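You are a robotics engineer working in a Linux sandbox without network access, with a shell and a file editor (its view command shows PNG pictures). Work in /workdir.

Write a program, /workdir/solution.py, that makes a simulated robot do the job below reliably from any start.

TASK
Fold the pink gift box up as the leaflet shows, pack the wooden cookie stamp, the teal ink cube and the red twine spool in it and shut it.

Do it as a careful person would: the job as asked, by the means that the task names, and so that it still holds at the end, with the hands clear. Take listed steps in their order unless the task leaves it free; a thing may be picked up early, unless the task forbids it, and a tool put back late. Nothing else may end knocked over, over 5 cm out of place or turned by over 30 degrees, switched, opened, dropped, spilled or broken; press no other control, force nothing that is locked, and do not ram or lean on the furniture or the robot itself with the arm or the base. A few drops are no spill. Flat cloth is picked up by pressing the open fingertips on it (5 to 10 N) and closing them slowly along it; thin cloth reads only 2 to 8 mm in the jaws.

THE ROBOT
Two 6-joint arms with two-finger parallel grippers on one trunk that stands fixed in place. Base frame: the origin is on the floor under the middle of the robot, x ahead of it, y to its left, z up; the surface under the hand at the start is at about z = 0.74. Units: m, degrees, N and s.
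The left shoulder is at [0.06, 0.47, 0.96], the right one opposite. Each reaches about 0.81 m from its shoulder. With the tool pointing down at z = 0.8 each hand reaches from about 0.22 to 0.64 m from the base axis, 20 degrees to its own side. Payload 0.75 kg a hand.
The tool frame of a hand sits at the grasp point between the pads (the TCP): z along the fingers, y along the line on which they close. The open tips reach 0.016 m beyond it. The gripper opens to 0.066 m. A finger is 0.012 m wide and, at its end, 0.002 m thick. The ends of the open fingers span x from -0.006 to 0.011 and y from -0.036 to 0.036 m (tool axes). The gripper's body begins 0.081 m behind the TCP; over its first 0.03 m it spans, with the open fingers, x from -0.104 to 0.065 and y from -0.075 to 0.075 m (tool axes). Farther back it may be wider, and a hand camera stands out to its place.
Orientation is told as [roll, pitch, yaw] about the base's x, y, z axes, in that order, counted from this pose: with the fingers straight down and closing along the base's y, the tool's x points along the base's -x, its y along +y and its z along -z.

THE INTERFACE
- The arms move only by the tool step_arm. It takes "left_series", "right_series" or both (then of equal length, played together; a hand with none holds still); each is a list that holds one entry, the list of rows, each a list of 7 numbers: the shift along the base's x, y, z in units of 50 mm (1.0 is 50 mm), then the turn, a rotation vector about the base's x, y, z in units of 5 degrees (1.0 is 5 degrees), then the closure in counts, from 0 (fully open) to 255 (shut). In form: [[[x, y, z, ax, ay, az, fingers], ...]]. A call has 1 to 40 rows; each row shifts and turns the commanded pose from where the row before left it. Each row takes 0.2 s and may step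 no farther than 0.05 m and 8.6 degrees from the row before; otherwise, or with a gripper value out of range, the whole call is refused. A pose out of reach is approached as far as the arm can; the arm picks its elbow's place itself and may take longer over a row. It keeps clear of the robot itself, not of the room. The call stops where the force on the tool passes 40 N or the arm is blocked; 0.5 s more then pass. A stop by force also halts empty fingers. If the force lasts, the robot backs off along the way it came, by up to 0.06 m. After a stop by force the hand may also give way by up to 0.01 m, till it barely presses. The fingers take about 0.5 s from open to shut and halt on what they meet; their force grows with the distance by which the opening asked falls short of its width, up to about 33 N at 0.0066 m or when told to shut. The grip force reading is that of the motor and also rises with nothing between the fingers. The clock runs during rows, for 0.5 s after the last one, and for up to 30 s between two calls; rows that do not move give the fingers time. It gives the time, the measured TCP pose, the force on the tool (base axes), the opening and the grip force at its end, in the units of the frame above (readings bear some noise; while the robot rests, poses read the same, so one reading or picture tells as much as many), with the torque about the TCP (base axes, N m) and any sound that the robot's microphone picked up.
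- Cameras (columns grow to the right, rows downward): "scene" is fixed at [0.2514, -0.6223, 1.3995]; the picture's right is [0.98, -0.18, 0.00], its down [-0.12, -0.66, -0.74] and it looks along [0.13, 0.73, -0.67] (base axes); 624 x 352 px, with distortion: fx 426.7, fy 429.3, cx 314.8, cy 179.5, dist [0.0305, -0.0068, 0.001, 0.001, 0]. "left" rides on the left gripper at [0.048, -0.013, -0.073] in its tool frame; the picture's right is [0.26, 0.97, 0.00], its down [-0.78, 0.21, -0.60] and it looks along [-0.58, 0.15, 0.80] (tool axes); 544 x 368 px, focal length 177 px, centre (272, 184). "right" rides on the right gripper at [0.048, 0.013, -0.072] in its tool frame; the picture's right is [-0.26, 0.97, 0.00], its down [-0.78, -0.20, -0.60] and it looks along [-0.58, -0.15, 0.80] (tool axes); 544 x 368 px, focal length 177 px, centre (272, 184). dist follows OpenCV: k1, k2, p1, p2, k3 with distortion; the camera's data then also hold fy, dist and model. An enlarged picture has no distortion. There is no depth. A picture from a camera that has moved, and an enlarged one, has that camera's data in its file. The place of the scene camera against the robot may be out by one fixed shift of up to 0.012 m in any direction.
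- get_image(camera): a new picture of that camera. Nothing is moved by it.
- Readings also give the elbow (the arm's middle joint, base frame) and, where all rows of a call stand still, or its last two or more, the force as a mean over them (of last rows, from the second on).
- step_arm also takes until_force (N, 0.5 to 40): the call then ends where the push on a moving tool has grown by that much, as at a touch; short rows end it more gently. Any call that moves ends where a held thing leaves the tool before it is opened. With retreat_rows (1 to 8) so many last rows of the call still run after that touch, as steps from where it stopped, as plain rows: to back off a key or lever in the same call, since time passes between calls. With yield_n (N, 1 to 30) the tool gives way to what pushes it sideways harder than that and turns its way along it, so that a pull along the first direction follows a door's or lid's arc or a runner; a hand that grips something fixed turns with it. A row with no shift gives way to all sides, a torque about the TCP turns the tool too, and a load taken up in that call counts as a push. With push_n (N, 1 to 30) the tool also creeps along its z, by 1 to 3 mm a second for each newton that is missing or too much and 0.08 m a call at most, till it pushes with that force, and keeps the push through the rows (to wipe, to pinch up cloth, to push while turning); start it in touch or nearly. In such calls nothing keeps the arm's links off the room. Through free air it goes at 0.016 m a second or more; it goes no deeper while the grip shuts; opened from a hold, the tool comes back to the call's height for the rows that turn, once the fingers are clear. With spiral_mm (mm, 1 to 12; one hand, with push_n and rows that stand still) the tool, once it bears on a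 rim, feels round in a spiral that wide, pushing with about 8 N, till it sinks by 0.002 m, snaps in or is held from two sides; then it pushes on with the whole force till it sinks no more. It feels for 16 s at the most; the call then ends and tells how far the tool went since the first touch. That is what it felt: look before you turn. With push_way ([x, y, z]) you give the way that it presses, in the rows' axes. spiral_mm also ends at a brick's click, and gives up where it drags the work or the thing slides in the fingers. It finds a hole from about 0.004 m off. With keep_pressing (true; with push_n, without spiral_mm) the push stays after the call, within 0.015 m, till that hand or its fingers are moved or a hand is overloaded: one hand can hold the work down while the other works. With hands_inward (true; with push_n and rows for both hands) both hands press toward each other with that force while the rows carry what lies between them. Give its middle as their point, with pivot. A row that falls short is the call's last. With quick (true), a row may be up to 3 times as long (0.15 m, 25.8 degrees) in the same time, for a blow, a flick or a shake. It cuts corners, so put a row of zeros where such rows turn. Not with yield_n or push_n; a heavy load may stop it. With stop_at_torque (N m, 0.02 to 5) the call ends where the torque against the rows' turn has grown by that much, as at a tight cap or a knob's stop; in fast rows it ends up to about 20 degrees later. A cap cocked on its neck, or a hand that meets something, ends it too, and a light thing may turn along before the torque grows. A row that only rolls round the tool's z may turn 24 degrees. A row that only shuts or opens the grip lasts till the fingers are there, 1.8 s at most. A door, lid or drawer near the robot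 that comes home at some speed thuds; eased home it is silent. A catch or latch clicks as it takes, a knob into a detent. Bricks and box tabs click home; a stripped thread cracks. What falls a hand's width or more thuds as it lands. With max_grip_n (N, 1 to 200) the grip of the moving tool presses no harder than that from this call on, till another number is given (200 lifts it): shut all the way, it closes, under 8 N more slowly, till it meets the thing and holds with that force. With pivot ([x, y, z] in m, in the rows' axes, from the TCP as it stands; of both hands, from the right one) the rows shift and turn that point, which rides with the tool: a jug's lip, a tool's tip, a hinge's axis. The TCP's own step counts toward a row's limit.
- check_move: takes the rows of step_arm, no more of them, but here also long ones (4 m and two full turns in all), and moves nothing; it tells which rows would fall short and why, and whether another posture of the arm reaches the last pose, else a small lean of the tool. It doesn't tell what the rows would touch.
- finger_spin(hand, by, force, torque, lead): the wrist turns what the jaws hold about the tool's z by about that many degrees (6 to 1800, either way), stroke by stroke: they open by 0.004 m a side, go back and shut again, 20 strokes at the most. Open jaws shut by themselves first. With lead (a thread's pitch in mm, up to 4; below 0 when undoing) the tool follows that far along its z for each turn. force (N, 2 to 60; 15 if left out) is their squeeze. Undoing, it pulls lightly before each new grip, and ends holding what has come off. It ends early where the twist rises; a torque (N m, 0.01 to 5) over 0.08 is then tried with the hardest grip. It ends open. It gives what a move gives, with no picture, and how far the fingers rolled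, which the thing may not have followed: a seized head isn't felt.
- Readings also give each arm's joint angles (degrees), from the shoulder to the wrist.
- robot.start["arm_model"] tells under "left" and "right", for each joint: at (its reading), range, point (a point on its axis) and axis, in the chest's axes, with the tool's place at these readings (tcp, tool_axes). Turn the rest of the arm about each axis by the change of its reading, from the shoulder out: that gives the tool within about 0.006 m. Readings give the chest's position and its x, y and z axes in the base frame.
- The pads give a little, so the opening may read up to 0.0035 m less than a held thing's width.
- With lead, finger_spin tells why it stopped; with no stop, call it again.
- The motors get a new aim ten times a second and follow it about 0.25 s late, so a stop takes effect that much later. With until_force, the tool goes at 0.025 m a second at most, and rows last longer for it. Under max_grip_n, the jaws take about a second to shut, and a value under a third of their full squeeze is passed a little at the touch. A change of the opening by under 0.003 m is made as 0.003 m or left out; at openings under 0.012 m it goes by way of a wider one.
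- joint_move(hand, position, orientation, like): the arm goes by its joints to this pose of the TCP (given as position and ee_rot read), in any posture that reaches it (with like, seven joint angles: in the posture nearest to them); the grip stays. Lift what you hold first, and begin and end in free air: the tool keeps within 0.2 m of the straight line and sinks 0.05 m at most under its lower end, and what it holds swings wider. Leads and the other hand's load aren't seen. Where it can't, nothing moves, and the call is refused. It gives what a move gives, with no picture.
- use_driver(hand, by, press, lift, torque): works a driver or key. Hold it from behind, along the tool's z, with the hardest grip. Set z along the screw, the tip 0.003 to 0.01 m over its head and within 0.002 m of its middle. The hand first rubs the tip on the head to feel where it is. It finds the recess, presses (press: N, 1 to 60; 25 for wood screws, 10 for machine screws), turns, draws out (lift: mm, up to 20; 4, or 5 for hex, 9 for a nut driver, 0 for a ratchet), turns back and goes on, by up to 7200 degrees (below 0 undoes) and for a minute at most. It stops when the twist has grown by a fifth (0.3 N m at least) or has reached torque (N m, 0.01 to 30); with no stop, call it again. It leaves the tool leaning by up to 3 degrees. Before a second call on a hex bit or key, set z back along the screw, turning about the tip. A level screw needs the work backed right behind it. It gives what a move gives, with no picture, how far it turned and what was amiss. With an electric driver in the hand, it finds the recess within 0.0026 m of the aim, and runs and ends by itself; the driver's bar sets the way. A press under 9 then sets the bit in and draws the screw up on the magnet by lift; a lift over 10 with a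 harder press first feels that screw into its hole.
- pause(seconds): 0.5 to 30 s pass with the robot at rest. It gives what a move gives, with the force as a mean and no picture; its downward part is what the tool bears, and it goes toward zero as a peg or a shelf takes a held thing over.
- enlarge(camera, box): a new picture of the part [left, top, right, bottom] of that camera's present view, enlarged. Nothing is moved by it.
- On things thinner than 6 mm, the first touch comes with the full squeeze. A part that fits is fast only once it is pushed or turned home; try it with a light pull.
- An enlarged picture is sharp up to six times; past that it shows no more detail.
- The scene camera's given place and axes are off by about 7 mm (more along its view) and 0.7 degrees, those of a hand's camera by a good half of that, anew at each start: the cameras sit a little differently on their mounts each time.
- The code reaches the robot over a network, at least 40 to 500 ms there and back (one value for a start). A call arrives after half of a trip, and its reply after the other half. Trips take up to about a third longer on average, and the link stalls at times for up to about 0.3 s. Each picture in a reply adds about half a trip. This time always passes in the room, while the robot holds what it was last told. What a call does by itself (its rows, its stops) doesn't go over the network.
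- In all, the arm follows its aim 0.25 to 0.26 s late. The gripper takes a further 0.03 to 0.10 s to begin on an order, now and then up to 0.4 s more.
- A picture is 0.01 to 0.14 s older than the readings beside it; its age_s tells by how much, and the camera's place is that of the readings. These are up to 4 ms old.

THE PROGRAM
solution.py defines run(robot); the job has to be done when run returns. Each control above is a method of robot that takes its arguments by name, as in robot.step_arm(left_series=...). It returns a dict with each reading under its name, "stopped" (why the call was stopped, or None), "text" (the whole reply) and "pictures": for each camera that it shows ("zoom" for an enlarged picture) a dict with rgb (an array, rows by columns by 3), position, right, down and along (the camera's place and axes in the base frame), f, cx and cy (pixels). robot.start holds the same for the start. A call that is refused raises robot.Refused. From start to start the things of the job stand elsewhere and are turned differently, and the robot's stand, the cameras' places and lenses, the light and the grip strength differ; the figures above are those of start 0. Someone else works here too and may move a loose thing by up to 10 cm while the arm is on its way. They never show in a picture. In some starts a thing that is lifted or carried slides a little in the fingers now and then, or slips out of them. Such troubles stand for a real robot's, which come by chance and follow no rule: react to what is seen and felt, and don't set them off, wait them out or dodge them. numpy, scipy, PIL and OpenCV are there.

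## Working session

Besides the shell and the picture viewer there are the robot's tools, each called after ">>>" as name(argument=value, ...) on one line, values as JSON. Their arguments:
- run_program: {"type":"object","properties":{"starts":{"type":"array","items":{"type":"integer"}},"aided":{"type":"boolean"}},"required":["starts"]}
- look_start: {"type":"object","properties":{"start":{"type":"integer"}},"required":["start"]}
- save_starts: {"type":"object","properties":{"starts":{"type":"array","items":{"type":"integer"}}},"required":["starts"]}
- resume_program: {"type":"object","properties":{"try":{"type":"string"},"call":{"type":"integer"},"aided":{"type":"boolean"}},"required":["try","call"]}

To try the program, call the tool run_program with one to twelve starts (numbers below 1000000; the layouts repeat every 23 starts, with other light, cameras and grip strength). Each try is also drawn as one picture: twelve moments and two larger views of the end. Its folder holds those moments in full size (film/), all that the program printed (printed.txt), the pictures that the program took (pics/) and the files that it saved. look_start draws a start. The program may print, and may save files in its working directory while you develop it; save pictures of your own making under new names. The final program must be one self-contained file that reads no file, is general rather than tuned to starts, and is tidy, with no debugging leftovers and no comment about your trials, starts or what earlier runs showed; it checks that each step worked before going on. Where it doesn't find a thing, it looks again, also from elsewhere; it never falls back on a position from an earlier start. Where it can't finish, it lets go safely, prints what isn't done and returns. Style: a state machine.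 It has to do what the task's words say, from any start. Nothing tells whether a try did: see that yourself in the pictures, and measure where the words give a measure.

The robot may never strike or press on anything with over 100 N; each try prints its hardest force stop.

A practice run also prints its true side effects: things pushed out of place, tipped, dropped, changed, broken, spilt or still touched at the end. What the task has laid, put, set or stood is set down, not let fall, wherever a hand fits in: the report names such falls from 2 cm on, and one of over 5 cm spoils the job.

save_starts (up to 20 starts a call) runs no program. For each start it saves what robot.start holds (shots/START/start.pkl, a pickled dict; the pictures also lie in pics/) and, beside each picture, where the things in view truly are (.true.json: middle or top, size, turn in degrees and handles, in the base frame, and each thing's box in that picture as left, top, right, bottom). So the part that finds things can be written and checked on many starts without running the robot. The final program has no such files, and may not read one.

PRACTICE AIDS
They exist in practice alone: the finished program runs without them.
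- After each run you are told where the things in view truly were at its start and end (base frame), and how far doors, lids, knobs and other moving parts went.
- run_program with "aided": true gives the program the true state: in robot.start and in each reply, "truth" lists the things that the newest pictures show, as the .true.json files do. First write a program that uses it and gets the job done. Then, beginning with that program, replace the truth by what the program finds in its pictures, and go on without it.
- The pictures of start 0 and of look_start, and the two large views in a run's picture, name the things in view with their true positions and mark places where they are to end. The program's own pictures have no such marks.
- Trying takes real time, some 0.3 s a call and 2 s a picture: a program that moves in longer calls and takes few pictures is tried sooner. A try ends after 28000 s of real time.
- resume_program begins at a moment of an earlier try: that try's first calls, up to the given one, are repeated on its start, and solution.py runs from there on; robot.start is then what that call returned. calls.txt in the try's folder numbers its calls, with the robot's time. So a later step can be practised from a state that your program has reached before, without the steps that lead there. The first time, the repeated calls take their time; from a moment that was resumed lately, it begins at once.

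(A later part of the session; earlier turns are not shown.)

```bash
cd /workdir; cat src/g_job.py
```

```text
def station(x, y, yaw):
    return np.array([x, y, np.radians(yaw)])


BACK_STATION = station(0.295, 0.24, -3)
FRONT_STATION = station(0.352, 0.245, -62)
EAR_STATIONS = {"left": station(0.368, 0.245, -32), "right": station(0.375, 0.22, -188)}
ROLL_STATIONS = {"left": FRONT_STATION, "right": EAR_STATIONS["right"]}
WING_SPOT = np.array([0.465, 0.35])        # where the left hand can work on the wing at any turn of the blank
SWAYING = ("front", "back", "lid")         # creases that change without being worked on
FAR_EDGE = 0.605                           # the leaflet stands beyond this
RELAYS = [(0.26, -0.04), (0.3, -0.04), (0.26, -0.005), (0.3, -0.005), (0.35, -0.005),
          (0.27, 0.035), (0.31, 0.035), (0.35, 0.035), (0.4, 0.035)]
SEARCH_FOCI = [("right", 0.4, -0.2), ("right", 0.52, -0.14), ("left", 0.36, 0.03), ("left", 0.42, 0.2),
               ("right", 0.35, -0.36), ("left", 0.4, 0.38), ("right", 0.55, -0.3), ("left", 0.24, 0.2)]


class Job:
    """The state machine: each state does one step, checks it and names the state to follow."""

    TRIES = 5

    def __init__(self, robot):
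        self.body = Body(robot)
        self.carton = None
        self.lenses = {}                       # for each hand a view that is blind only where its fingers are
        self.hold = None                       # the right hand's grip on the lid
        self.wing_holds = {}                   # for each hand that pinches a wing, its course
        self.side = "left"                     # the side that is being folded
        self.places = {}                       # frames of the tops of the items outside the box
        self.unpacked = list(ITEMS)
        self.visits = Counter()

    def run(self, state=None):
        state = state or self.find_box
        while state:
            state = self.step(state)

    def step(self, state):
        self.stage = (state.__name__, self.side, len(self.unpacked))
        self.visits[self.stage] += 1
        if self.visits[self.stage] > self.TRIES * (3 if state == self.next_item else 1):
            return self.give_up(state)
        try:
            return state()
        except (Trouble, self.body.robot.Refused) as trouble:
            print(f"{state.__name__}: {trouble}")
            self.recover(trouble)
            return state

    @property
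    def attempt(self):
        """How often the present state has been tried before."""
        return self.visits[self.stage] - 1

    # Seeing

    def observe(self, changes=None, place=None, arm=None):
        """Measure the box. Changes give, for each crease that was worked on, its likely, least and greatest angle."""
        arm, changes = arm or self.body.left, changes or {}
        expected = self.carton.bent({name: angles[0] for name, angles in changes.items()})
        self.carton = expected = expected if place is None else expected.moved(place)
        doubts, views = {name: angles[1:] for name, angles in changes.items() if angles[1:]}, []
        for pose in self.vantages(arm, expected, list(doubts)):
            views.append(self.body.look_from(arm, pose, self.carton))
            share, seen = track(views, expected, doubts)
            self.carton = expected.moved(seen.place).bent({name: seen.angles[name] for name in (*changes, *SWAYING)})
            if share > 0.7:
                break
        if share < 0.35:
            self.carton = expected
            raise Trouble("the box is not to be seen")
        return self.carton.angles

    def vantages(self, arm, carton, names):
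        """Three poses, well apart, from which a hand sees the box and the named creases best."""
        middles = [apply(carton.flap(name), [0.03, 0, 0]) for name in names]
        focus = np.mean([apply(carton.base, [0, 0, 0.03])] * max(len(names), 1) + middles, 0)
        lens = self.lenses[arm]
        options = list(self.body.lookouts(arm, carton, [focus], (14, 36), [0.215]))
        if len(options) < 6:
            options += self.body.lookouts(arm, carton, [focus], (25, 48, 60), [0.26])
        rated = sorted(options, key=lambda option: np.log(vagueness(lens, lens.riding(option[0]), carton, names))
                       + 0.4 * np.abs(option[1] - arm.aim).max())
        chosen = []
        for pose, _ in rated:
            if all(apart(pose, other)[0] > 0.08 for other in chosen):
                chosen.append(pose)
        return chosen[:3]

    def overview(self, side, x, y, span=0.15):
        """A hand's view that shows as much as may be of the table around a point."""
        def shortfall(option):
            pose, q = option
            hidden = 1 - lens.shows(lens.project(area, lens.riding(pose))).mean()
            return 4 * hidden + pose[2, 2] + 2 * pose[2, 3] + 0.1 * np.abs(q - arm.aim).max()

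        arm = self.body.arms[side]
        lens, steps = self.lenses[arm], np.linspace(-span, span, 7)
        area = np.array(list(product(x + steps, y + steps, [TABLE])))
        options = self.body.lookouts(arm, self.carton, [[x, y, TABLE]], (8, 24, 40), (0.2, 0.29))
        return self.body.look_from(arm, min(options, key=shortfall)[0], self.carton)

    def spot(self, view, item, centre, span):
        """Note where a view shows an item, if it does."""
        score, place = spot_item(view, item, np.array([*centre[:2], TABLE + ITEM_HEIGHT + 0.002]), span)
        if score > 0.55:
            self.places[item] = place
        return score > 0.55

    def seek(self, items):
        """Look over the table till some items are found; gives the last view."""
        for side, x, y in SEARCH_FOCI:
            view = self.overview(side, x, y)
            items = [item for item in items if not self.spot(view, item, (x, y), 240)]
            self.fence()
            if not items:
                return view
            self.body.park(self.body.arms[side], self.carton)
        raise Trouble(f"the {items[0].name} is not to be seen")

    def fence(self, but=None):
        """Keep the arms clear of the items on the table."""
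        self.body.blocks = [(place, np.array([0.022, 0.022, 0.003])) for item, place in self.places.items() if item != but]

    # Holding and moving the box

    def bring(self, place):
        """See that the box, with its lid up, stands at a station."""
        off = np.abs(self.carton.place - place)
        if off[:2].max() < 0.022 and off[2] < np.radians(7):
            return
        if self.hold and off[2] < np.radians(45):
            self.hold.shift(self.carton.place, place, 12)
        else:
            self.let_go()
            carry(self.body, self.carton, [place])
        self.observe({"back": (self.carton.angles["back"], 50, 100)} if not self.hold else {}, place)

    def take_lid(self, force, height=48):
        """The right hand grips the lid over the wing that faces it."""
        if not self.hold:
            side = "left" if self.side == "right" else "right"
            self.hold = grip_lid(self.body, self.carton, side, force, height)
            self.body.wary = False
            if not 0.001 < self.body.right.gap < 0.006:
                self.let_go()
                raise Trouble("the right hand has missed the lid")
            return True

    def square_back(self, aim):
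        pull_upright(self.hold, self.carton, aim)
        self.observe({"back": (88, 70, 100), "lid": (2,)})

    def let_go(self, park=True):
        if self.hold:
            hold, self.hold = self.hold, None
            hold.let_go(0.1)
            self.body.wary = not self.wing_holds
            if park:
                self.body.park(self.body.right, self.carton)

    def clear_hand(self, arm):
        """Open a hand and draw it back."""
        self.body.press(arm, 0 * Z)
        self.body.squeeze(arm, min(arm.gap + 0.025, OPEN_GAP), 3)
        self.body.move(arm, [raised(backed(arm.target, 0.04), 0.02)], 0.06)

    def recover(self, trouble):
        """Free the working hands and measure the box anew."""
        try:
            if not isinstance(trouble, Moved):
                for arm in self.body.arms.values():
                    if arm not in self.wing_holds and not (self.hold and arm is self.hold.arm):
                        self.clear_hand(arm)
            if len(self.lenses) == 2:
                arm = self.body.right if self.body.left in self.wing_holds else self.body.left
                self.observe(arm=arm)
        except (Trouble, self.body.robot.Refused) as further:
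            print(f"recovering: {further}")

    def give_up(self, state):
        for arm in self.body.arms.values():
            try:
                self.clear_hand(arm)
                self.body.park(arm, self.carton)
            except (Trouble, self.body.robot.Refused) as trouble:
                print(f"letting go: {trouble}")
        print(f"Not done: the step {state.__name__} and those after it.")

    # States

    def find_box(self):
        views = [self.body.look(camera) for camera in ("scene", *SIDES)]
        carton = sweep(views, Carton((0.38, 0.12, 0)), PANELS, 0.3, 180, 0.03)
        self.carton = sweep(views, carton, PANELS, 0.05, 12, 0.01)
        return self.calibrate

    def calibrate(self):
        """Both hands look at the flat blank from many sides, which tells where hands and cameras truly are."""
        body, found = self.body, []
        for arm in (body.right, body.left):
            body.park(body.other(arm), self.carton)
            foci = apply(self.carton.base, np.array([(0, 130, 0), (-30, 60, 0), (130, 70, 0)]) * [MM, sign_of(arm.side) * MM, 0])
            options = list(body.lookouts(arm, self.carton, foci, (8, 28, 45), (0.1, 0.17)))
            views = [body.look_from(arm, pose, self.carton) for pose in spread_out(options, arm.aim, 7)]
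            found += [rims for view in views if (rims := lock_on(view, self.carton))]
            self.lenses[arm] = views[0]
            views[0].blind = np.minimum.reduce([view.blind for view in views])
        place, misfit = calibrate([body.left, body.right], found, self.carton.place)
        if misfit > 0.45 or min(sum(rims.view.arm is arm for rims in found) for arm in self.lenses) < 5:
            self.lenses.clear()
            return self.find_box
        for arm, lens in self.lenses.items():
            lens.pose = lens.corrected(arm.offset, arm.mount)
        self.carton = Carton(place)
        return self.find_items

    def find_items(self):
        self.seek(ITEMS)
        self.body.park(self.body.right, self.carton)
        return self.lay_out

    def lay_out(self):
        """Drag the blank till its left wing is in easy reach."""
        body, carton = self.body, self.carton
        way = WING_SPOT - apply(carton.base, [0.18, 0.106, 0])[:2]
        way[0] = min(way[0], max(FAR_EDGE - apply(carton.base, np.c_[OUTLINE, 0 * OUTLINE[:, 0]])[:, 0].max(), 0))
        costs = []
        for courses in (pinch_courses(carton, "left wing", 54.5, -11, 40), wing_courses(carton, BACK_STATION)):
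            body.choose(body.left, courses, carton, PANELS, 4)
            costs.append(body.cost)
        if max(costs) < 0.25 or np.linalg.norm(way) < 0.02:
            return self.crease_wing
        place = carton.place + [*way, 0]
        drag(body, carton, [place])
        self.observe(place=place)
        return self.lay_out

    def crease_wing(self):
        pinch_up(self.body, self.carton, "left wing", 54.5, -11, 40)
        angles = self.observe({"left wing": (20, 0, 40)})
        return self.raise_back if angles["left wing"] > 9 else self.lay_out

    def raise_back(self):
        if not raise_back_wall(self.body, self.carton, BACK_STATION):
            self.observe({"left wing": (self.carton.angles["left wing"], 0, 40)})
            return self.crease_wing
        self.carton = Carton(BACK_STATION, {"back": 76})
        self.body.park(self.body.right, self.carton)
        angles = self.observe({"back": (76, 0, 100), "left wing": (0, -10, 40)})
        return self.crease_front if angles["back"] > 50 else self.lay_out

    def crease_front(self):
        self.let_go()
        self.bring(FRONT_STATION)
        rest = self.carton.angles["front"]
        pinch_up(self.body, self.carton, "front", 62.7, -15, 24 if rest < 5 else 34)
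        angles = self.observe({"front": (rest + 10, 0, 45), "back": (self.carton.angles["back"], 50, 90)})
        return self.erect_front if angles["front"] > 15 else self.crease_front

    def erect_front(self):
        if self.take_lid(16):
            self.observe({"back": (self.carton.angles["back"], 50, 90)})
        erect_front_wall(self.body, self.carton)
        front = self.observe({"front": (63, 0, 90)})["front"]
        return self.set_front if front > 45 else self.erect_front if front > 12 else self.crease_front

    def set_front(self):
        push_front_wall(self.body, self.carton, 155 + 3 * self.attempt)
        ears = {side + " front ear": (-30, -60, 0) for side in SIDES}
        if self.observe({"front": (90, 50, 110)} | ears)["front"] < 86:
            return self.set_front
        self.square_back(95)
        return self.fold_back_ear

    def fold_ear(self, end):
        """Tells whether the ear stays in."""
        self.bring(EAR_STATIONS[self.side])
        if self.take_lid(12) or self.carton.angles["back"] < 82:
            self.square_back(95)
        name = f"{self.side} {end} ear"
        push_ear(self.body, self.body.left, self.carton, self.side, end, 156 + 4 * min(self.attempt, 2))
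        return self.observe({name: (85, -45, 105)})[name] > 72

    def fold_back_ear(self):
        return self.fold_front_ear if self.fold_ear("back") else self.fold_back_ear

    def fold_front_ear(self):
        return self.curl_side if self.fold_ear("front") else self.fold_front_ear

    def curl_side(self):
        curl_side(self.body, self.hold, self.carton, self.side)
        outer, top, inner = side_panels_of(self.side)[:3]
        angles = self.observe({outer: (50, 0, 80), top: (22, 0, 50), inner: (0, -15, 30)})
        return self.square_walls if angles[outer] > 35 and angles[top] + angles[inner] > 8 else self.curl_side

    def square_walls(self):
        """Stand the front and the back wall upright, or their ears would stick up into the fold of the side."""
        self.bring(ROLL_STATIONS[self.side])
        self.take_lid(12)
        if self.side == "left":
            self.square_back(99)
            push_front_wall(self.body, self.carton, 97)
        angles = self.observe({"front": (89, 70, 100)})
        return self.roll_side if min(angles["front"], angles["back"]) > 83 or self.attempt else self.square_walls

    def roll_side(self):
        outer, top, inner, *ears = side_panels_of(self.side)
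        if not roll_side(self.body, self.carton, self.side):
            self.observe({outer: (60, 20, 95), top: (50, 0, 100), inner: (45, -10, 110)})
            return self.square_walls
        rolled = {outer: (90,), top: (85,), inner: (95,), "front": (90,), "back": (90,)} | {ear: (90,) for ear in ears}
        self.observe(rolled)
        self.let_go()
        if self.side == "right":
            return self.next_item
        self.side = "right"
        self.observe()
        return self.fold_back_ear

    def next_item(self):
        """Decide what the first unpacked item needs."""
        if not self.unpacked:
            return self.crease_tuck
        item = self.unpacked[0]
        if item not in self.places:
            self.seek([item])
        if self.inside(self.places[item]):
            self.places.pop(self.unpacked.pop(0))
            return self.next_item
        self.fence(item)
        fetched = self.visits["fetch_item", self.side, len(self.unpacked)]
        return self.stow_item if self.stow_cost(item, self.places[item]) < 0.7 + 0.6 * fetched else self.fetch_item

    def stow_cost(self, item, place):
        self.body.choose(self.body.left, stow_courses(item, place, self.carton), self.carton)
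        return self.body.cost

    def inside(self, place):
        return (np.abs(apply(inverse(self.carton.base), place[:3, 3])[:2]) < [0.045, 0.07]).all()

    def reach_item(self, arm, item, courses):
        """Hover over an item till a look bears out its place; gives the course, or None if it is gone."""
        for _ in range(3):
            before = self.places.pop(item)
            course = self.body.travel(arm, courses(before), self.carton)
            view = self.body.look(arm.side)
            if not self.spot(view, item, before[:3, 3], 130):
                return None
            if apart(before, self.places[item])[0] < 0.012:
                return self.body.travel(arm, courses(self.places[item]), self.carton)

    def fetch_item(self):
        body, item = self.body, self.unpacked[0]
        body.park(body.left, self.carton)
        body.park(body.right, self.carton)
        relays = product(RELAYS, range(-30, 60, 15 if item.width == item.size else 30))
        relays = sorted(relays, key=lambda relay: self.stow_cost(item, relayed(self.places[item], *relay)))
        view = self.overview("right", 0.33, 0, 0.1)
        relays = [(spot, spin) for spot, spin in relays if bare_table(view, spot)][:5]
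        if not relays:
            raise Trouble("there is no free spot between the hands")
        course = self.reach_item(body.right, item, lambda place: fetch_courses(item, place, relays))
        if course:
            grasp = inverse(self.places.pop(item)) @ course.grip[0].pose
            if transfer(body, body.right, item, course):
                self.places[item] = course.leave[0].pose @ inverse(grasp)
        body.park(body.right, self.carton)
        return self.next_item

    def stow_item(self):
        body, item = self.body, self.unpacked[0]
        self.observe()
        course = self.reach_item(body.left, item, lambda place: stow_courses(item, place, self.carton))
        if course:
            del self.places[item]
            transfer(body, body.left, item, course)
            self.spot(self.overview("left", *apply(self.carton.base, [-0.02, 0, 0])[:2], 0.06), item, self.carton.place, 130)
        return self.next_item

    def crease_tuck(self):
        self.observe()
        self.bring(ROLL_STATIONS["right"])
        if self.take_lid(10, 92):
            self.observe()
        bend_tuck(self.body, self.carton)
        return self.fold_right_wing if self.observe({"tuck": (60, 0, 100)})["tuck"] > 40 else self.crease_tuck

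    def fold_wing(self, arm, side, force):
        """Pinch a wing flat and hold the box by it; tells whether that worked."""
        name, course = side + " wing", flatten_wing(self.body, arm, self.carton, side)
        if not 0.0045 < arm.gap < 0.011:
            self.body.go({arm: course.release + course.leave}, 0.06)
            self.observe({name: (60, -10, 110)}, arm=arm)
            return False
        self.body.press(self.body.other(arm), 0 * Z)
        self.body.press(arm, -force * Z)
        self.wing_holds[arm], self.carton = course, self.carton.bent({name: 172})
        return True

    def release_wing(self, arm, side):
        course = self.wing_holds.pop(arm)
        self.body.press(arm, 0 * Z)
        self.body.go({arm: course.release + course.leave}, 0.06)
        self.carton = self.carton.bent({side + " wing": 104})

    def fold_right_wing(self):
        if not self.fold_wing(self.body.left, "right", 16):
            return self.fold_right_wing
        self.let_go(park=False)
        self.observe({"left wing": (10, -10, 35)}, arm=self.body.right)
        return self.fold_left_wing

    def fold_left_wing(self):
        if not self.fold_wing(self.body.right, "left", 8):
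            return self.fold_left_wing
        self.release_wing(self.body.left, "right")
        self.observe({"right wing": (104, 60, 120), "tuck": (self.carton.angles["tuck"], 30, 100)})
        return self.shut_lid

    def shut_lid(self):
        body = self.body
        course = grip_corner(body, self.carton)
        if body.left.gap < 0.025:
            raise Trouble("the left hand has missed the tuck")
        self.release_wing(body.right, "left")
        swing_lid_shut(body, course)
        body.park(body.right, self.carton)
        return self.check_lid

    def check_lid(self):
        lid = self.observe({"tuck": (90,), "lid": (90, 0, 95)})["lid"]
        self.body.park(self.body.left, self.carton)
        print("The box is packed and shut." if lid > 85 else "Not done: the lid is not shut.")


def spread_out(options, start, count):
    """Of some poses with their joint angles, so many that differ most, in an order that keeps the way short."""
    angles = np.array([q for _, q in options])
    weighted = angles * [2, 2, 2, 1, 1.3, 0.6]
    picks = [cdist([start], angles).argmin()]
    while len(picks) < count:
        picks.append(cdist(weighted[picks], weighted).min(0).argmax())
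    order = picks[:1]
    while len(order) < len(set(picks)):
        order.append(min(set(picks) - set(order), key=lambda k: np.abs(angles[k] - angles[order[-1]]).max()))
    return [options[k][0] for k in order]


def run(robot):
    Job(robot).run()
```

```bash
cd /workdir; cat src/e_motion.py src/b_arm.py; cat dev/rollx.py; cat solution.py
```

```text
class Trouble(Exception):
    """A step did not work."""


class Moved(Trouble):
    """A thing is not where it was seen."""


class Stance(NamedTuple):
    """Where a hand's fingertips are to be, its opening, and the force that it puts on the work."""
    pose: np.ndarray
    gap: float
    push: np.ndarray = np.zeros(3)


class Course(list):
    """Stances in their order, with the stages that they make up as attributes."""

    def __init__(self, **stages):
        super().__init__(stance for stage in stages.values() for stance in stage)
        vars(self).update(stages)


def closure(gap):
    return 255 * (1 - np.clip(gap / OPEN_GAP, 0, 1))


def finger_size(depth):
    """Half the width, and the thickness, of a finger so many millimetres from its end."""
    return 6 + 24 * min(depth / 52, 1), 2 + 25 * min(depth / 52, 1)


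def hand_balls():
    """Balls that fill a shut hand: centre in the tip frame, radius, and the way in which they open."""
    balls = []
    for depth, s, k in product((10, 20, 32, 46, 64, 84), (1, -1), (-1, 0, 1)):
        width, thickness = finger_size(depth)
        balls.append((k * (width - thickness / 2), s * thickness / 2, -depth, thickness / 2, s))
    balls += [(x, y, -114, 18, 0) for x, y in product((-15, 11), (-59, -30, 0, 30, 59))]
    balls += [(x, y, z, 16, 0) for x, y, z in product((-91, -65), (-10, 10), (-112, -135))]
    balls += [(47, y, -108, 17, 0) for y in (-14, 14)] + [(0, 0, z, 36, 0) for z in (-150, -185, -216)]
    return np.array(balls) * [MM, MM, MM, MM, 0.5]


HAND_BALLS = hand_balls()
ARM_RADII = np.r_[HAND_BALLS[:, 3], [0.033] * 5]


def arm_balls(arm, q, gap):
    pose, joints, _ = arm.chain.links(q)
    forearm = joints[4] + np.linspace(0.15, 0.9, 5)[:, None] * (joints[2] - joints[4])
    return np.vstack([apply(pose, HAND_BALLS[:, :3] + gap * HAND_BALLS[:, 4:] * Y), forearm])


def room_left(centres, carton, touched=()):
    """Distance of points from the box's panels, but for those to be touched."""
    room = np.ones(centres.shape[:-1])
    for shape, name in product([carton, *carton.coming] if carton else (), PANELS):
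        if name not in touched:
            beyond, height = shape.beside(name, centres)
            room = np.minimum(room, np.hypot(np.maximum(beyond, 0), height) - CARD / 2)
    return room


class Body:
    """Both arms and the cameras."""

    def __init__(self, robot):
        self.robot = robot
        self.arms = {side: Arm(robot.start, side) for side in SIDES}
        self.left, self.right = self.arms["left"], self.arms["right"]
        self.clicks = 0
        self.blocks = []                       # frames and half sizes of the things to keep clear of
        self.wary = True                       # the box lies loose, so somebody may have moved it

    def call(self, name, **arguments):
        reply = getattr(self.robot, name)(**arguments)
        self.clicks += str(reply.get("heard")).count("click")
        if "left_position" in reply:
            for arm in self.arms.values():
                arm.read(reply)
        return reply

    def look(self, camera):
        self.call("pause", seconds=0.5)
        return View(self.call("get_image", camera=camera)["pictures"][camera], self.arms.get(camera))

    def trace(self, courses, speed):
        """Joint angles, closure and force for each row and arm, on straight lines through the stances."""
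        paths = {arm: [] for arm in courses}
        last = {arm: Stance(arm.target, OPEN_GAP * (1 - arm.grip / 255), arm.push) for arm in courses}
        for stances in zip(*courses.values()):
            count = 1
            for arm, new in zip(courses, stances):
                distance, angle = apart(last[arm].pose, new.pose)
                count = max(count, distance / (0.2 * speed), angle / 6.5, abs(new.gap - last[arm].gap) / 0.022)
            count = int(np.ceil(count - 1e-6))
            for arm, new in zip(courses, stances):
                old, q = last[arm], paths[arm][-1][0] if paths[arm] else arm.aim
                for share in np.arange(1, count + 1) / count:
                    q, miss = arm.chain.solve(blend(old.pose, new.pose, share), q)
                    if miss > 0.002:
                        raise Trouble(f"the {arm.side} hand does not reach {np.round(new.pose[:3, 3], 3)}")
                    gap, push = old.gap + share * (new.gap - old.gap), old.push + share * (new.push - old.push)
                    paths[arm].append((q, closure(gap), push))
                last[arm] = new
        return paths

    def play(self, paths, expect=None, **options):
        """Run joint paths, given by arm. An expected stop ends them and is told by True; a flap that leaves the
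        fingers is passed over, and any other stop is trouble."""
        first, length = 0, max(len(path) for path in paths.values())
        while first < length:
            rows = range(first, min(first + 40, length))
            idle = {arm: (arm.aim, arm.push) for arm in self.arms.values() if arm not in paths}
            series = {arm.side + "_series": [[arm.row(*path[min(k, len(path) - 1)]) for k in rows]]
                      for arm, path in paths.items()}
            reply = self.call("step_arm", **series, **options)
            stopped, first = reply["stopped"], rows.stop
            if "out of reach" in reply["text"] and not stopped:
                for arm in paths:
                    arm.restart(1.0)
                raise Trouble("a hand fell short of its way")
            if stopped:
                for arm in paths:
                    arm.restart(0.45)
                for arm, (aim, push) in idle.items():
                    arm.restart(1.0)
                    self.play({arm: [(aim, arm.grip, share * push) for share in (0.5, 1)]})
                if expect and expect in stopped:
                    return True
                if "left the tool" not in stopped:
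                    raise Trouble("a hand was stopped on its way")
                first = rows.start + max(int(re.search(r"row (\d+)|$", stopped)[1] or 0) - 1, 1)
        return False

    def swing(self, arm, aim):
        """Go by the joints, which alone gets the wrist safely through its straight posture."""
        arm.row(aim, arm.grip, np.zeros(3))
        arm.astray = False
        goal = arm.command @ frame(-TIP)
        angles = Rotation.from_matrix(goal[:3, :3] @ DOWN).as_euler("xyz", degrees=True)
        self.call("joint_move", hand=arm.side, position=goal[:3, 3].tolist(), orientation=angles.tolist(),
                  like=np.insert(np.degrees(aim - arm.offset), 2, 0).tolist())

    def go(self, courses, speed, **options):
        return self.play(self.trace(courses, speed), **options)

    def move(self, arm, poses, speed=0.1, gap=None, push=(0, 0, 0), **options):
        gap = OPEN_GAP * (1 - arm.grip / 255) if gap is None else gap
        return self.go({arm: [Stance(pose, gap, np.array(push, float)) for pose in poses]}, speed, **options)

    def follow(self, arm, stances, speed, lever=1.2, **options):
        """Go through stances at work that gives way together with the hand that holds it; gives how far it has."""
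        holder = self.other(arm)
        origin, shift = holder.pose[:3, 3], np.eye(4)
        for stance in stances:
            self.go({arm: [stance._replace(pose=shift @ stance.pose)]}, speed, **options)
            shift = frame(lever * (holder.pose[:3, 3] - origin) * [1, 1, 0])
        return shift

    def other(self, arm):
        return self.left if arm is self.right else self.right

    def clearances(self, arm, path, gaps, carton, touched=()):
        """For each set of joint angles, the room around the arm; the fingertips may come down to the table."""
        other = self.other(arm)
        centres = np.array([arm_balls(arm, q, gap) for q, gap in zip(path, gaps)])
        between = cdist(centres.reshape(-1, 3), arm_balls(other, other.aim, other.gap)) - ARM_RADII
        between = between.min(1).reshape(len(path), -1) - 0.012
        over_table = np.where(ARM_RADII > 0.01, centres[..., 2] - TABLE, 1)
        as_read = np.array([arm_balls(arm, q - arm.offset, OPEN_GAP) for q in path])
        stand = np.maximum(as_read[..., 0] - STAND[0], as_read[..., 2] - STAND[1]) - GUARD
        blocks = [(np.abs(apply(inverse(place), centres)) - half).max(-1) for place, half in self.blocks]
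        rooms = [room_left(centres, carton, touched), between, over_table, stand, *blocks]
        return (np.minimum.reduce(rooms) - ARM_RADII).min(1)

    def choose(self, arm, courses, carton, touched=(), still=None):
        """Of some courses, the one that leaves the arm most at ease, and its first joint angles.
        The box lies still for so many stances."""
        rated = sorted(((*arm.chain.postures([s.pose for s in course]), course) for course in courses),
                       key=lambda entry: entry[0])
        best = (np.inf, None, None)
        for cost, path, course in rated:
            if cost >= best[0]:
                break
            room = self.clearances(arm, path, [s.gap for s in course], carton, touched)[:still].min()
            best = min(best, (cost + discomfort([room / 0.01]), path[0], course), key=lambda entry: entry[0])
        self.cost = best[0]
        return best[2], arm.chain.solve(best[2][0].pose, best[1])[0]

    def route(self, arm, goal, gap, carton):
        """Joint angles, one set a row, of a way through free air to the goal's joint angles."""
        def lifted(q, height):
            here = arm.chain.forward(q)
            return arm.chain.solve(frame(height * Z) @ here @ frame([0, 0, -height / 3]), q)[0]

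        def rows(corners):
            path = [corners[0]]
            for a, b in zip(corners, corners[1:]):
                frames = [arm.chain.forward(a + s * (b - a)) for s in np.linspace(0, 1, 7)]
                distance, angle = 6 * np.max([apart(*pair) for pair in zip(frames, frames[1:])], 0)
                count = int(np.ceil(max(distance / 0.035, angle / 7, np.degrees(np.abs(b - a).max()) / 10)))
                path += [a + (b - a) * (k + 1) / count for k in range(count)]
            return path

        rest = arm.chain.postures([arm.rest_pose])[1][0]
        heights = sorted(product((0, 0.06, 0.14), repeat=2), key=sum)
        best = (-1, None)
        for via, (first, last) in product(([], [rest]), heights):
            path = rows([arm.aim, lifted(arm.aim, first), *via, lifted(goal, last), goal]) + [goal]
            room = self.clearances(arm, path, [gap] * len(path), carton)
            above = [apply(arm.chain.forward(q), [0, 0, 0])[2] - TABLE for q in path]
            room = np.minimum(room, above)
            best = max(best, (room.min() - min(0.015, room[0], room[-1]), path), key=lambda pair: pair[0])
            if best[0] > -0.002:
                break
        return best[1][1:]

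    def travel(self, arm, courses, carton, touched=(), still=None):
        """Go through free air to the beginning of the best of some courses, and give that course."""
        course, goal = self.choose(arm, courses, carton, touched, still)
        if apart(arm.chain.forward(goal), course[0].pose)[0] > 0.002:
            raise Trouble(f"the {arm.side} hand does not reach {np.round(course[0].pose[:3, 3], 3)}")
        path = self.route(arm, goal, max(course[0].gap, arm.gap), carton)
        straight = [k for k, q in enumerate(path) if abs(q[4]) < np.radians(14)]
        rows = [(q, closure(course[0].gap), np.zeros(3)) for q in path]
        if arm.astray and not straight:
            straight = [len(path) - 1]
        if straight:
            beyond = min(straight[-1] + 1, len(path) - 1)
            self.play({arm: rows[:straight[0]]})
            self.swing(arm, path[beyond])
            rows = rows[beyond:]
        self.play({arm: rows})
        return course

    def begin(self, arm, courses, carton, touched, still=None):
        """Travel to the best of some courses, and see that the box is still where it was."""
        course = self.travel(arm, courses, carton, touched, still)
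        if self.wary:
            views = [self.look(arm.side)]
            share, count = agreement(views, refine(views, carton, carton.shown, (6, 4)), carton.shown, 3)
            if count > 20 and share < 0.45:
                raise Moved("the box is not where it was")
        return course

    def lookouts(self, arm, carton, foci, leans, distances):
        """Tip frames in easy reach, with their joint angles, in which a hand points at one of some foci."""
        for focus, heading, lean, roll, distance in product(foci, range(0, 360, 45), leans, range(0, 360, 90), distances):
            pose = backed(frame(focus, hand_axes(heading, lean, roll)), distance)
            cost, path = arm.chain.postures([pose])
            if cost < 0.15 and path[0, 4] > 0 and self.clearances(arm, path, [OPEN_GAP], carton)[0] > 0.03:
                yield pose, path[0]

    def look_from(self, arm, pose, carton):
        self.travel(arm, [[Stance(pose, OPEN_GAP)]], carton)
        return self.look(arm.side)

    def park(self, arm, carton):
        self.travel(arm, [[Stance(arm.rest_pose, OPEN_GAP)]], carton)

    def press(self, arm, force, rows=3):
        """Bear on whatever the fingertips touch with this force."""
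        shares = np.arange(1, rows + 1) / rows
        return self.play({arm: [(arm.aim, arm.grip, arm.push + s * (force - arm.push)) for s in shares]})

    def squeeze(self, arm, gap, rows=4, **options):
        """Open or shut the fingers where the hand is."""
        return self.play({arm: [(arm.aim, closure(gap), arm.push)] * rows}, **options)

    def settle(self, arm, within=0.0008, tries=3):
        """In free air, close in on the last target."""
        for _ in range(tries):
            if not within < apart(arm.pose, arm.target)[0] < 0.02:
                break
            lack = arm.aim - arm.offset - arm.q
            arm.learn_sag(0.7)
            arm.sense = np.where(np.abs(lack) > np.radians(0.12), np.sign(lack), arm.sense)
            self.play({arm: [(arm.aim, arm.grip, arm.push)] * 2})


def discomfort(margins):
    """Cost of margins that are ample at 1 and used up at 0."""
    return float((np.maximum(1 - np.array(margins), 0) ** 2).sum())


class Chain:
    """Kinematics of one arm, up to the middle of its fingertips."""

    JOINTS = [0, 1, 3, 4, 5, 6]

    def __init__(self, start, side):
        model = start["arm_model"][side]
        chest = np.array(start["chest position"])
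        self.rest = np.radians(model["at"])[self.JOINTS]
        self.limits = np.radians(model["range"])[self.JOINTS]
        self.points = np.array(model["point"])[self.JOINTS] + chest
        self.axes = np.array([unit(model["axis"][j]) for j in self.JOINTS])
        axes = Rotation.from_matrix(np.array(model["tool_axes"]).T).as_matrix()
        self.tip = frame(np.array(model["tcp"]) + chest, axes) @ frame(TIP)
        self.upright = self.links(np.zeros(6))

    def links(self, q):
        """Tip frame, and each joint's point and axis."""
        r, t = np.eye(3), np.zeros(3)
        points, axes = np.empty((6, 3)), np.empty((6, 3))
        for j in range(6):
            points[j], axes[j] = r @ self.points[j] + t, r @ self.axes[j]
            r = r @ rotation(self.axes[j] * (q[j] - self.rest[j]))
            t = points[j] - r @ self.points[j]
        return frame(t, r) @ self.tip, points, axes

    def forward(self, q):
        return self.links(q)[0]

    def jacobian(self, q):
        pose, points, axes = self.links(q)
        return pose, np.vstack([cross(axes, pose[:3, 3] - points).T, axes.T])

    def droop(self, q):
        """How far the arm's own weight pulls each joint past its command."""
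        pose, points, axes = self.links(q)
        weights = [(1, 0.79, 0.3 * points[1] + 0.7 * points[2]), (2, 0.32, (points[2] + points[3]) / 2),
                   (3, 0.41, (points[3] + points[4]) / 2), (4, 0.12, points[4]),
                   (5, 0.6, apply(pose, [-0.015, 0, -0.115]))]
        torque = sum(cross(at - points, -9.81 * mass * Z) * (np.arange(6) <= last)[:, None]
                     for last, mass, at in weights)
        return (torque * axes).sum(1) * np.radians([0, 0.145, 0.19, 0.8, 0.8, 0])

    def solve(self, goal, q):
        """Joint angles nearest to q for a tip frame, and what is still missing (m)."""
        weights = np.array([1, 1, 1, 0.3, 0.3, 0.3])
        for _ in range(40):
            pose, jac = self.jacobian(q)
            miss = np.r_[goal[:3, 3] - pose[:3, 3], rotvec(goal[:3, :3] @ pose[:3, :3].T)] * weights
            if np.abs(miss).max() < 5e-6:
                break
            jac = jac * weights[:, None]
            step = np.linalg.solve(jac.T @ jac + 1e-5 * np.eye(6), jac.T @ miss)
            q = np.clip(q + step * min(1, 0.4 / np.abs(step).max()), *self.limits.T)
        return q, np.linalg.norm(miss)

    def postures(self, poses):
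        """Joint angles along some tip frames, and how badly the arm likes them (0 at best, 1 and more at a limit)."""
        poses = np.array(poses)
        tip, points, axes = self.upright
        upper, fore = points[2] - points[1], points[4] - points[2]
        a, b = np.linalg.norm(upper), np.linalg.norm(fore)
        reach = (poses @ np.r_[apply(inverse(tip), points[4]), 1])[:, :3] - points[1]
        d = np.linalg.norm(reach, axis=1)
        swing, slope = np.arctan2(reach[:, 1], reach[:, 0]), np.arccos(reach[:, 2] / d)
        shoulder = slope - np.arccos(np.clip((a * a + d * d - b * b) / (2 * a * d), -1, 1))
        forearm = slope + np.arccos(np.clip((b * b + d * d - a * a) / (2 * b * d), -1, 1))
        shoulder -= np.arctan2(upper[0], upper[2])
        wrist = Rotation.from_euler("ZY", np.c_[swing, forearm]).inv() * Rotation.from_matrix(
            poses[:, :3, :3] @ tip[:3, :3].T)
        q = np.c_[swing, shoulder, forearm - shoulder, wrist.as_euler("ZYZ")]
        options = []
        for flip in (0, 1):
            option = q * [1, 1, 1, 1, 1 - 2 * flip, 1] + flip * np.pi * np.array([0, 0, 0, 1, 0, 1])
            rolls = np.unwrap(option[:, [3, 5]], axis=0)
            option[:, [3, 5]] = rolls - 2 * np.pi * np.round((rolls.max(0) + rolls.min(0)) / (4 * np.pi))
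            option *= axes.sum(1).round()
            slack = np.degrees(np.minimum(option - self.limits[:, 0], self.limits[:, 1] - option)).min()
            whirl = np.degrees(np.abs(np.diff(option[:, 3]))).max(initial=0)
            ease = [(0.6 - d.max()) / 0.09, (d.min() - 0.17) / 0.08, slack / 15, 1.4 - whirl / 50,
                    0.3 + np.degrees(np.abs(option[:, 4])).min() / 30]
            options.append((discomfort(ease) + 0.01 * np.abs(option[:, 3]).mean(), option))
        return min(options, key=lambda pair: pair[0])


class Arm:
    """One arm: its calibration, its commanded pose and the play of its joints."""

    FRICTION = np.radians([0.2, 0.58, 0.45, 0.15, 0.1, 0.22])
    STIFFNESS = np.array([100, 390, 300, 60, 70, 20])

    def __init__(self, start, side):
        self.side = side
        self.chain = Chain(start, side)
        self.offset = np.zeros(6)              # true joint angles less the readings
        self.mount = np.zeros(6)               # shift and turn of the camera on its mount
        self.read(start)
        self.command = frame(self.chain.forward(self.q - self.chain.droop(self.q))[:3, 3], DOWN)
        self.sag = np.zeros(6)                 # lead of the command that the model misses
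        self.sense = np.zeros(6)               # which way each joint last went
        self.aim = self.q + self.offset
        self.strain = np.zeros(6)
        self.push = np.zeros(3)
        self.grip = 0
        self.astray = True                     # the command is not known exactly, as after a stop

    def read(self, reply):
        angles = Rotation.from_euler("xyz", reply[self.side + "_ee_rot"], degrees=True)
        self.reading = frame(reply[self.side + "_position"], angles.as_matrix() @ DOWN) @ frame(TIP)
        coarse = np.radians(reply[self.side + "_joint angles"])[Chain.JOINTS]
        pose, jac = self.chain.jacobian(coarse)
        miss = self.reading[:3, 3] - pose[:3, 3]
        self.q = coarse + jac[:3].T @ np.linalg.solve(jac[:3] @ jac[:3].T + 1e-4 * np.eye(3), miss)
        self.gap = reply[self.side + "_finger_gap"]
        self.force = np.array(reply[self.side + "_ft_force"])

    @property
    def rest_pose(self):
        return frame([0.3, 0.4 if self.side == "left" else -0.3, 0.98], DOWN)

    @property
    def pose(self):
        """Where the fingertips truly are."""
        return self.chain.forward(self.q + self.offset)

    @property
    def target(self):
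        """Where the fingertips were last sent."""
        return self.chain.forward(self.aim)

    def row(self, aim, grip, push):
        """The step_arm row for these true joint angles, this closure and this force on the work."""
        strain = self.chain.jacobian(aim)[1][:3].T @ push / self.STIFFNESS
        moved = aim + strain - self.aim - self.strain
        self.sense = np.clip(self.sense + moved / np.radians(0.06), -1, 1)
        self.aim, self.strain, self.grip, self.push = aim, strain, grip, push
        lead = self.sag + strain + self.sense * self.FRICTION - self.chain.droop(aim)
        goal = self.chain.forward(aim - self.offset + lead)
        old, new = self.command @ frame(-TIP), goal @ frame(-TIP)
        self.command = goal
        shift = (new[:3, 3] - old[:3, 3]) / 0.05
        spin = np.degrees(rotvec(new[:3, :3] @ old[:3, :3].T)) / 5
        return [float(v) for v in np.r_[shift, spin]] + [int(round(grip))]

    def learn_sag(self, share):
        """After a move through free air, take up what the joints still lack."""
        self.sag = np.clip(self.sag + share * (self.aim - self.offset - self.q), -0.015, 0.015)

    def restart(self, sunk):
        """After a stop the command is the pose of that moment, from which the arm has sunk by a share of its droop."""
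        self.command = self.chain.forward(self.q - sunk * self.chain.droop(self.q))
        self.aim, self.astray = self.q + self.offset, True
        self.sense, self.strain, self.push = np.zeros(6), np.zeros(6), np.zeros(3)


import sys; sys.path.insert(0,'/workdir/dev')
import dv
from dj import *
def note(body,tag):
    T=body.robot.seen; a=body.left
    print(tag,*['%.1f'%(T[tname(n)]['now']) for n in('left top','left inner') if tname(n) in T],'F%.0f'%a.force[2],'g%.1f'%(a.gap*1e3),'z%.1f'%((a.pose[2,3]-TABLE)*1e3),'t%d'%T['box']['tilt'] if 'box' in T and T['box']['tilt'] else '')
def experiment(robot,resume,seat):
    def roll_side(body, carton, side):
        arm, clicks = body.left, body.clicks
        course = body.travel(arm, roll_courses(carton, side), carton, side_panels_of(side))
        body.go({arm: course.near}, 0.06)
        body.settle(arm)
        body.go({arm: course.push + course.fold}, 0.04, max_grip_n=200); note(body,'fold')
        hand,twist=next((h,t) for h,t in product((1,-1),(0,7,-7)) if apart(side_stance(carton,side,on_inner(90,180,42),-4,course.seat[0].gap,1,h,t).pose,course.seat[0].pose)[1]<.1)
        def at(lean,d=41):
            l=np.radians(-lean); gap=(9.5+d*np.sin(l))/np.cos(l)
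            return side_stance(carton,side,np.array([-8,0,63.1-d*np.cos(l)-gap*np.sin(l)]),lean,gap*MM,1,hand,twist).pose
        print('hand',hand,twist,[why(body,arm,[Stance(at(l),.02)],carton,side_panels_of(side)) for l in(-17,-24,-30)])
        seat(body,arm,course,at,lambda: body.clicks>=clicks+2)
        body.press(arm, 0 * Z)
        body.squeeze(arm, 0.035, 3,max_grip_n=200); note(body,'open')
        raise KeyboardInterrupt
    dv.roll_side=roll_side
    try: play(robot,resume=resume)
    except KeyboardInterrupt: pass
import sys; sys.path.insert(0,'/workdir/dev')
from rollx import *
def seat(body,arm,course,at,done):
    body.go({arm: course.close}, 0.03); note(body,'close')
    for force in (10,16):
        body.go({arm:[Stance(at(-3),0.016)]},0.03); note(body,'up')
        body.squeeze(arm, 0, 5); note(body,'grip')
        body.press(arm,-force*Z); note(body,'press')
        for lean in range(-7,-32,-4):
            body.go({arm:[Stance(at(lean),0,-force*Z)]},.02); note(body,'  %d'%lean)
            if done(): return
        body.squeeze(arm,.04,3); body.press(arm,0*Z)
def run(robot): experiment(robot,('69.2',269),seat)
```

```bash
cd /workdir; cat dev/dj.py; cat dev/hist.py; cat src/c_blank.py | sed -n 1,137p
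```

```text
"""Job with logging: compares vision with the truth (if aided), snapshots each state for resuming."""
import sys; sys.path.insert(0,'/workdir/dev')
import dv
from dv import *
from vt import diff
def short(c,names=None): return ' '.join('%s=%.0f'%(ABBR[n],c.angles[n]) for n in (names or ABBR) if names or abs(c.angles[n])>1.5)+' |%.0f %.0f %.0f'%tuple(c.place*[1e3,1e3,57.3])
_track=dv.track; TR=[]
def track(views,carton,doubts):
    r=_track(views,carton,doubts); TR.append(r[0]); return r
dv.track=track
_agree=dv.agreement; AG=[]
def agreement(views,carton,names,reach=2):
    r=_agree(views,carton,names,reach)
    if reach==3: AG.append('%.2f/%d'%r)
    return r
dv.agreement=agreement
_cal=dv.calibrate
def calibrate(arms,found,place):
    r=_cal(arms,found,place); print('  calib',len(found),'misfit %.2f'%r[1],[np.degrees(a.offset).round(1).tolist() for a in arms]); return r
dv.calibrate=calibrate
def clock(R): return next((l[2]['t'] for l in R.log[::-1] if 't' in l[2]),0)
class DevJob(Job):
    G=None; use_truth=False; until=None
    def setup(s): s.obs=[]; s.snaps={}; s.last={}; s.t0=time.time()
    def step(s,state):
        R=s.body.robot; s.body.robot=None
        s.snaps[R.n]=pickle.dumps(({k:v for k,v in vars(s).items() if k not in('obs','snaps','use_truth','until','lenses')},state.__name__,R.T,[(a.side,i) for i,a in enumerate(s.lenses)]))
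        s.body.robot=R; s.head='[%d %ds] %s'%(R.n,clock(R),state.__name__)
        if state.__name__==s.until: print(s.head,'STOP'); return None
        if state.__name__ not in('next_item',): print(s.head)
        nxt=Job.step(s,state)
        if state.__name__=='calibrate' and 'box' in R.T and nxt==s.find_items:
            s.G=gauge_of(R,s.carton.place); print('  gauge',(apply(s.G,[.35,.2,0])-[.35,.2,0])[:2]*1e3)
        if state.__name__=='calibrate': pickle.dump({a.side:{k:v for k,v in vars(l).items() if k!='arm'} for a,l in s.lenses.items()},open('lenses.pkl','wb')); s.lens_file=os.path.abspath('lenses.pkl')
        return nxt
    def observe(s,changes=None,place=None,arm=None):
        R=s.body.robot; before=s.carton; n0=R.n; del TR[:]
        try: Job.observe(s,changes,place,arm)
        finally:
            c=s.carton; t=None; seen={}
            for l in R.log[len(R.log)-(R.n-n0):]:
                if l[0]=='get_image': seen.update({SHORT(x['name']):x for x in l[2].get('truth',[])})
            if s.G is not None and seen:
                R.seen=seen; t=truth(R,s.G); t=Carton(t.place+[0,0,2*np.pi*round((c.place[2]-t.place[2])/2/np.pi)],{n:t.angles[n] if tname(n) in seen else c.angles[n] for n in PANELS if n!='base'})
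            ref=t or c; names=[n for n in ABBR if abs(ref.angles[n]-s.last.get(n,0))>2.5 or n in(changes or{}) and changes[n][1:]]
            s.last.update({n:ref.angles[n] for n in names})
            print('    ',short(ref,names) if names else short(ref,['back']),'tilt%d'%seen['box']['tilt'] if seen.get('box',{}).get('tilt') else '','~',' '.join('%.2f'%x for x in TR),('err '+diff(c,t,seen,3)) if t else '',*(['chk']+AG if AG else [])); del AG[:]
            s.obs.append(dict(n0=n0,n=R.n,before=(before.place,before.angles),changes=changes,place=place,truth=t and (t.place,t.angles),seen=set(seen)))
            if t and s.use_truth: s.carton=t
        return s.carton.angles
    def spot(s,view,item,centre,span):
        sc,P=spot_item(view,item,np.array([*centre[:2],TABLE+ITEM_HEIGHT+.002]),span); t=s.body.robot.seen.get(SHORT(item.name))
        e='' if not t or s.G is None else 'err %.0f %.0f yaw %.0f'%(*(P[:2,3]-apply(s.G,t['centre'])[:2])*1e3,(np.degrees(np.arctan2(P[1,0],P[0,0]))-t['yaw']+45)%90-45)+' tilt%d'%t['tilt']
        print('    ',item.name.split()[-1],'%.2f'%sc,(P[:2,3]*1e3).round(),e)
        return Job.spot(s,view,item,centre,span)
def play(robot,resume=None,use_truth=False,until=None,state=None,prepare=None):
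    R=Logged(robot)
    if resume:
        d=rundir(resume[0]); V,name,T,_=pickle.loads(pickle.load(open(d+'/snaps.pkl','rb'))[resume[1]])
        J=DevJob.__new__(DevJob); vars(J).update(V); J.body.robot=R; R.n=resume[1]; R.T={**T,**R.T}; J.lenses={}
        for side,v in pickle.load(open(J.lens_file,'rb')).items():
            l=View.__new__(View); vars(l).update(v); l.arm=J.body.arms[side]; J.lenses[l.arm]=l
        last=J.last; J.setup(); J.last=last; first=getattr(J,state or name)
    else: J=DevJob(R); J.setup(); first=None
    J.use_truth,J.until=use_truth,until
    if prepare: prepare(J)
    try: J.run(first)
    finally:
        print('[%d %ds] end, real %ds'%(R.n,clock(R),time.time()-J.t0))
        if real(robot): R.save(); pickle.dump(J.snaps,open('snaps.pkl','wb')); pickle.dump(J.obs,open('obs.pkl','wb'))
    return J
"""hist.py run first last names...: true angles and both hands' forces per call"""
import sys; sys.path.insert(0,'/workdir/dev')
from dv import *
d=rundir(sys.argv[1]); log=pickle.load(open(d+'/log.pkl','rb')); S,_=pickle.load(open(d+'/states.pkl','rb')); n0=min(S)-1
INV={v:k for k,v in ABBR.items()}
for n in range(int(sys.argv[2]),int(sys.argv[3])+1):
    name,kw,r=log[n-n0]; T={SHORT(t['name']):t for t in r.get('truth',[])}
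    if name=='get_image' or name=='pause' and kw['seconds']<1: continue
    b=T.get('box'); side=[k[0].upper()+str(len(kw[k][0])) for k in kw if k.endswith('series')]
    print(n,*(side or [name[:5]]),' '.join('%s=%.0f'%(a,T[tname(INV[a])]['now']) for a in sys.argv[4:] if tname(INV[a]) in T),
      '|%.0f %.0f %.0f t%d'%(*np.multiply(b['centre'][:2],1e3),b['yaw']+90,b['tilt']) if b else '',*['%s%s g%.0f'%(s[0].upper(),np.round(r[s+'_ft_force']).astype(int),r[s+'_finger_gap']*1e3) for s in SIDES if s+'_ft_force' in r])
def mirrored(half):
    return half + [(x, -y) for x, y in half[::-1] if y != 0]


HALF_OUTLINE = [
    (-111.8, 0), (-113.1, 5), (-116.8, 8.6), (-121.7, 9.8), (-121.7, 90), (-119.5, 90), (-118.2, 120),
    (-104, 145), (-66.3, 145), (-61.5, 140.5), (-61, 93), (-59.5, 95), (-59.8, 157.5), (-56, 157.5),
    (-53.3, 224), (-42.5, 224), (-40, 226.6), (-22, 226.6), (-19.5, 224), (19.5, 224), (22, 226.6),
    (40, 226.6), (42.5, 224), (53.3, 224), (56, 157.5), (59.8, 157.5), (59.5, 95), (61, 93),
    (61.5, 140.5), (66.3, 145), (104, 145), (118.2, 120), (119.5, 92), (122, 90), (124.5, 84),
    (126.5, 93), (130, 100.8), (140.4, 113.6), (154.3, 125.3), (172.5, 137), (211, 137), (230, 84),
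    (238, 84), (238, 78.7), (272, 78.7), (282, 77), (290, 71), (294, 63), (295, 55), (295, 0)]
OUTLINE = np.array(mirrored(HALF_OUTLINE)) * MM


def lying(x, y, yaw):
    """Frame of a thing that lies on the table."""
    return frame([x, y, TABLE], rotation([0, 0, yaw]))


def side_panels(side, s):
    """The panels on one side of the blank: parent, a point of the crease, outward heading, corners."""
    ear = [(61, 90), (61.5, 140.5), (66.3, 145), (104, 145), (118.2, 120), (119.5, 90)]
    wing = [(124.5, 82.5), (126.5, 93), (130, 100.8), (140.4, 113.6), (154.3, 125.3), (172.5, 137),
            (211, 137), (230, 82.5)]
    panels = {
        "front ear": ("front", (-90, 90), [(-x, y) for x, y in ear]),
        "back ear": ("back", (90, 90), ear),
        "outer": ("base", (0, 93.3), [(-59.7, 93.3), (-59.7, 156.4), (59.7, 156.4), (59.7, 93.3)]),
        "top": (side + " outer", (0, 156.4), [(-56, 156.4), (-56, 163), (56, 163), (56, 156.4)]),
        "inner": (side + " top", (0, 163), [(-56, 163), (-53.3, 224), (53.3, 224), (56, 163)]),
        "wing": ("lid", (180, 82.5), wing)}
    return {f"{side} {name}": (parent, (x, s * y), 90 * s, [(u, s * v) for u, v in corners])
            for name, (parent, (x, y), corners) in panels.items()}


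PANELS = {
    "base": (None, (0, 0), 0, mirrored([(-59, 93.3), (59, 93.3)])),
    "front": ("base", (-59, 0), 180, mirrored([(-121.7, 90), (-59, 90)])),
    "back": ("base", (59, 0), 0, mirrored([(59, 90), (122, 90)])),
    "lid": ("back", (122, 0), 0, mirrored([(122, 82.5), (237, 82.5)])),
    "tuck": ("lid", (237, 0), 0, mirrored([(237, 78.7)] + HALF_OUTLINE[-6:-1])),
    **side_panels("left", 1), **side_panels("right", -1)}


def borders(corners):
    """Outward normals and distances of a convex panel's edges."""
    corners = np.array(corners) * MM
    normals = (np.roll(corners, -1, 0) - corners)[:, ::-1] * [1, -1]
    normals /= np.linalg.norm(normals, axis=1, keepdims=True)
    normals *= np.sign(((corners - corners.mean(0)) * normals).sum(1))[:, None]
    return normals, (corners * normals).sum(1)


BORDERS = {name: borders(panel[3]) for name, panel in PANELS.items()}


def family(name):
    """A panel and all that hang on it."""
    return [name] + [kin for child, panel in PANELS.items() if panel[0] == name for kin in family(child)]


class Carton:
    """The box as far as it is folded: its place on the table and the angle of every crease."""

    def __init__(self, place, angles=None):
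        self.place = np.array(place, float)
        self.angles = {name: 0.0 for name in PANELS} | (angles or {})
        self.frames = {}
        self.coming = []                       # later shapes that the arms are to leave room for

    def bent(self, angles):
        return Carton(self.place, self.angles | angles)

    @property
    def base(self):
        return lying(*self.place)

    def moved(self, place):
        return Carton(place, self.angles)

    @property
    def shown(self):
        """The panels that are not tucked away."""
        hidden = [f"{side} {name}" for side in SIDES for name in ("inner", "front ear", "back ear")
                  if self.angles[side + " top"] + self.angles[side + " inner"] > 165]
        if self.angles["lid"] > 80:
            hidden += ["left wing", "right wing", "tuck"]
        return [name for name in PANELS if name not in hidden]

    def crease(self, name):
        """Frame on a panel's crease, fixed to its parent: x outward, z to the inside of the fold."""
        parent, (x, y), heading, _ = PANELS[name]
        return self.panel(parent) @ frame([x * MM, y * MM, 0], turn(Z, heading))

    def flap(self, name):
        """The crease's frame, turned with the panel."""
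        return self.crease(name) @ frame(axes=turn(Y, -self.angles[name]))

    def panel(self, name):
        """Frame that takes a panel's points from the middle plane of the flat blank to their place."""
        parent, (x, y), heading, _ = PANELS[name]
        if parent is None:
            return self.base @ frame([0, 0, CARD / 2])
        if name not in self.frames:
            self.frames[name] = self.flap(name) @ inverse(frame([x * MM, y * MM, 0], turn(Z, heading)))
        return self.frames[name]

    def beside(self, name, points):
        """How far points lie beyond a panel's border, and how far to the inside of its middle plane."""
        local = apply(inverse(self.panel(name)), points)
        normals, distances = BORDERS[name]
        return (local[..., :2] @ normals.T - distances).max(-1), local[..., 2]


def rim_samples(step=0.004):
    """Points on the cut edges and creases of the flat blank: their panels, places, outward normals, and which are cut."""
    def between(a, b):
        count = int(np.linalg.norm(b - a) / step)
        return [np.r_[a + (k + 0.5) / count * (b - a), 0] for k in range(count)]

    flat, samples = Carton((0, 0, 0)), []
    for a, b in zip(OUTLINE, np.roll(OUTLINE, -1, 0)):
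        for point in between(a, b):
            owner = np.argmin([flat.beside(name, point)[0] for name in PANELS])
            samples.append((owner, point, cross(Z, unit(np.r_[b - a, 0])), True))
    for owner, (name, (parent, spot, heading, corners)) in enumerate(PANELS.items()):
        if parent:
            outward = turn(Z, heading) @ X
            ends = sorted(np.array(corners) * MM, key=lambda corner: corner @ outward[:2])[:2]
            for point, s in product(between(*ends), (1, -1)):
                point = point + (np.r_[spot, 0] * MM - point) @ outward * outward
                samples.append((owner, point, s * outward, False))
    return [np.array(column) for column in zip(*samples)]


RIM_PANELS, RIM_POINTS, RIM_NORMALS, RIM_CUT = rim_samples()
```

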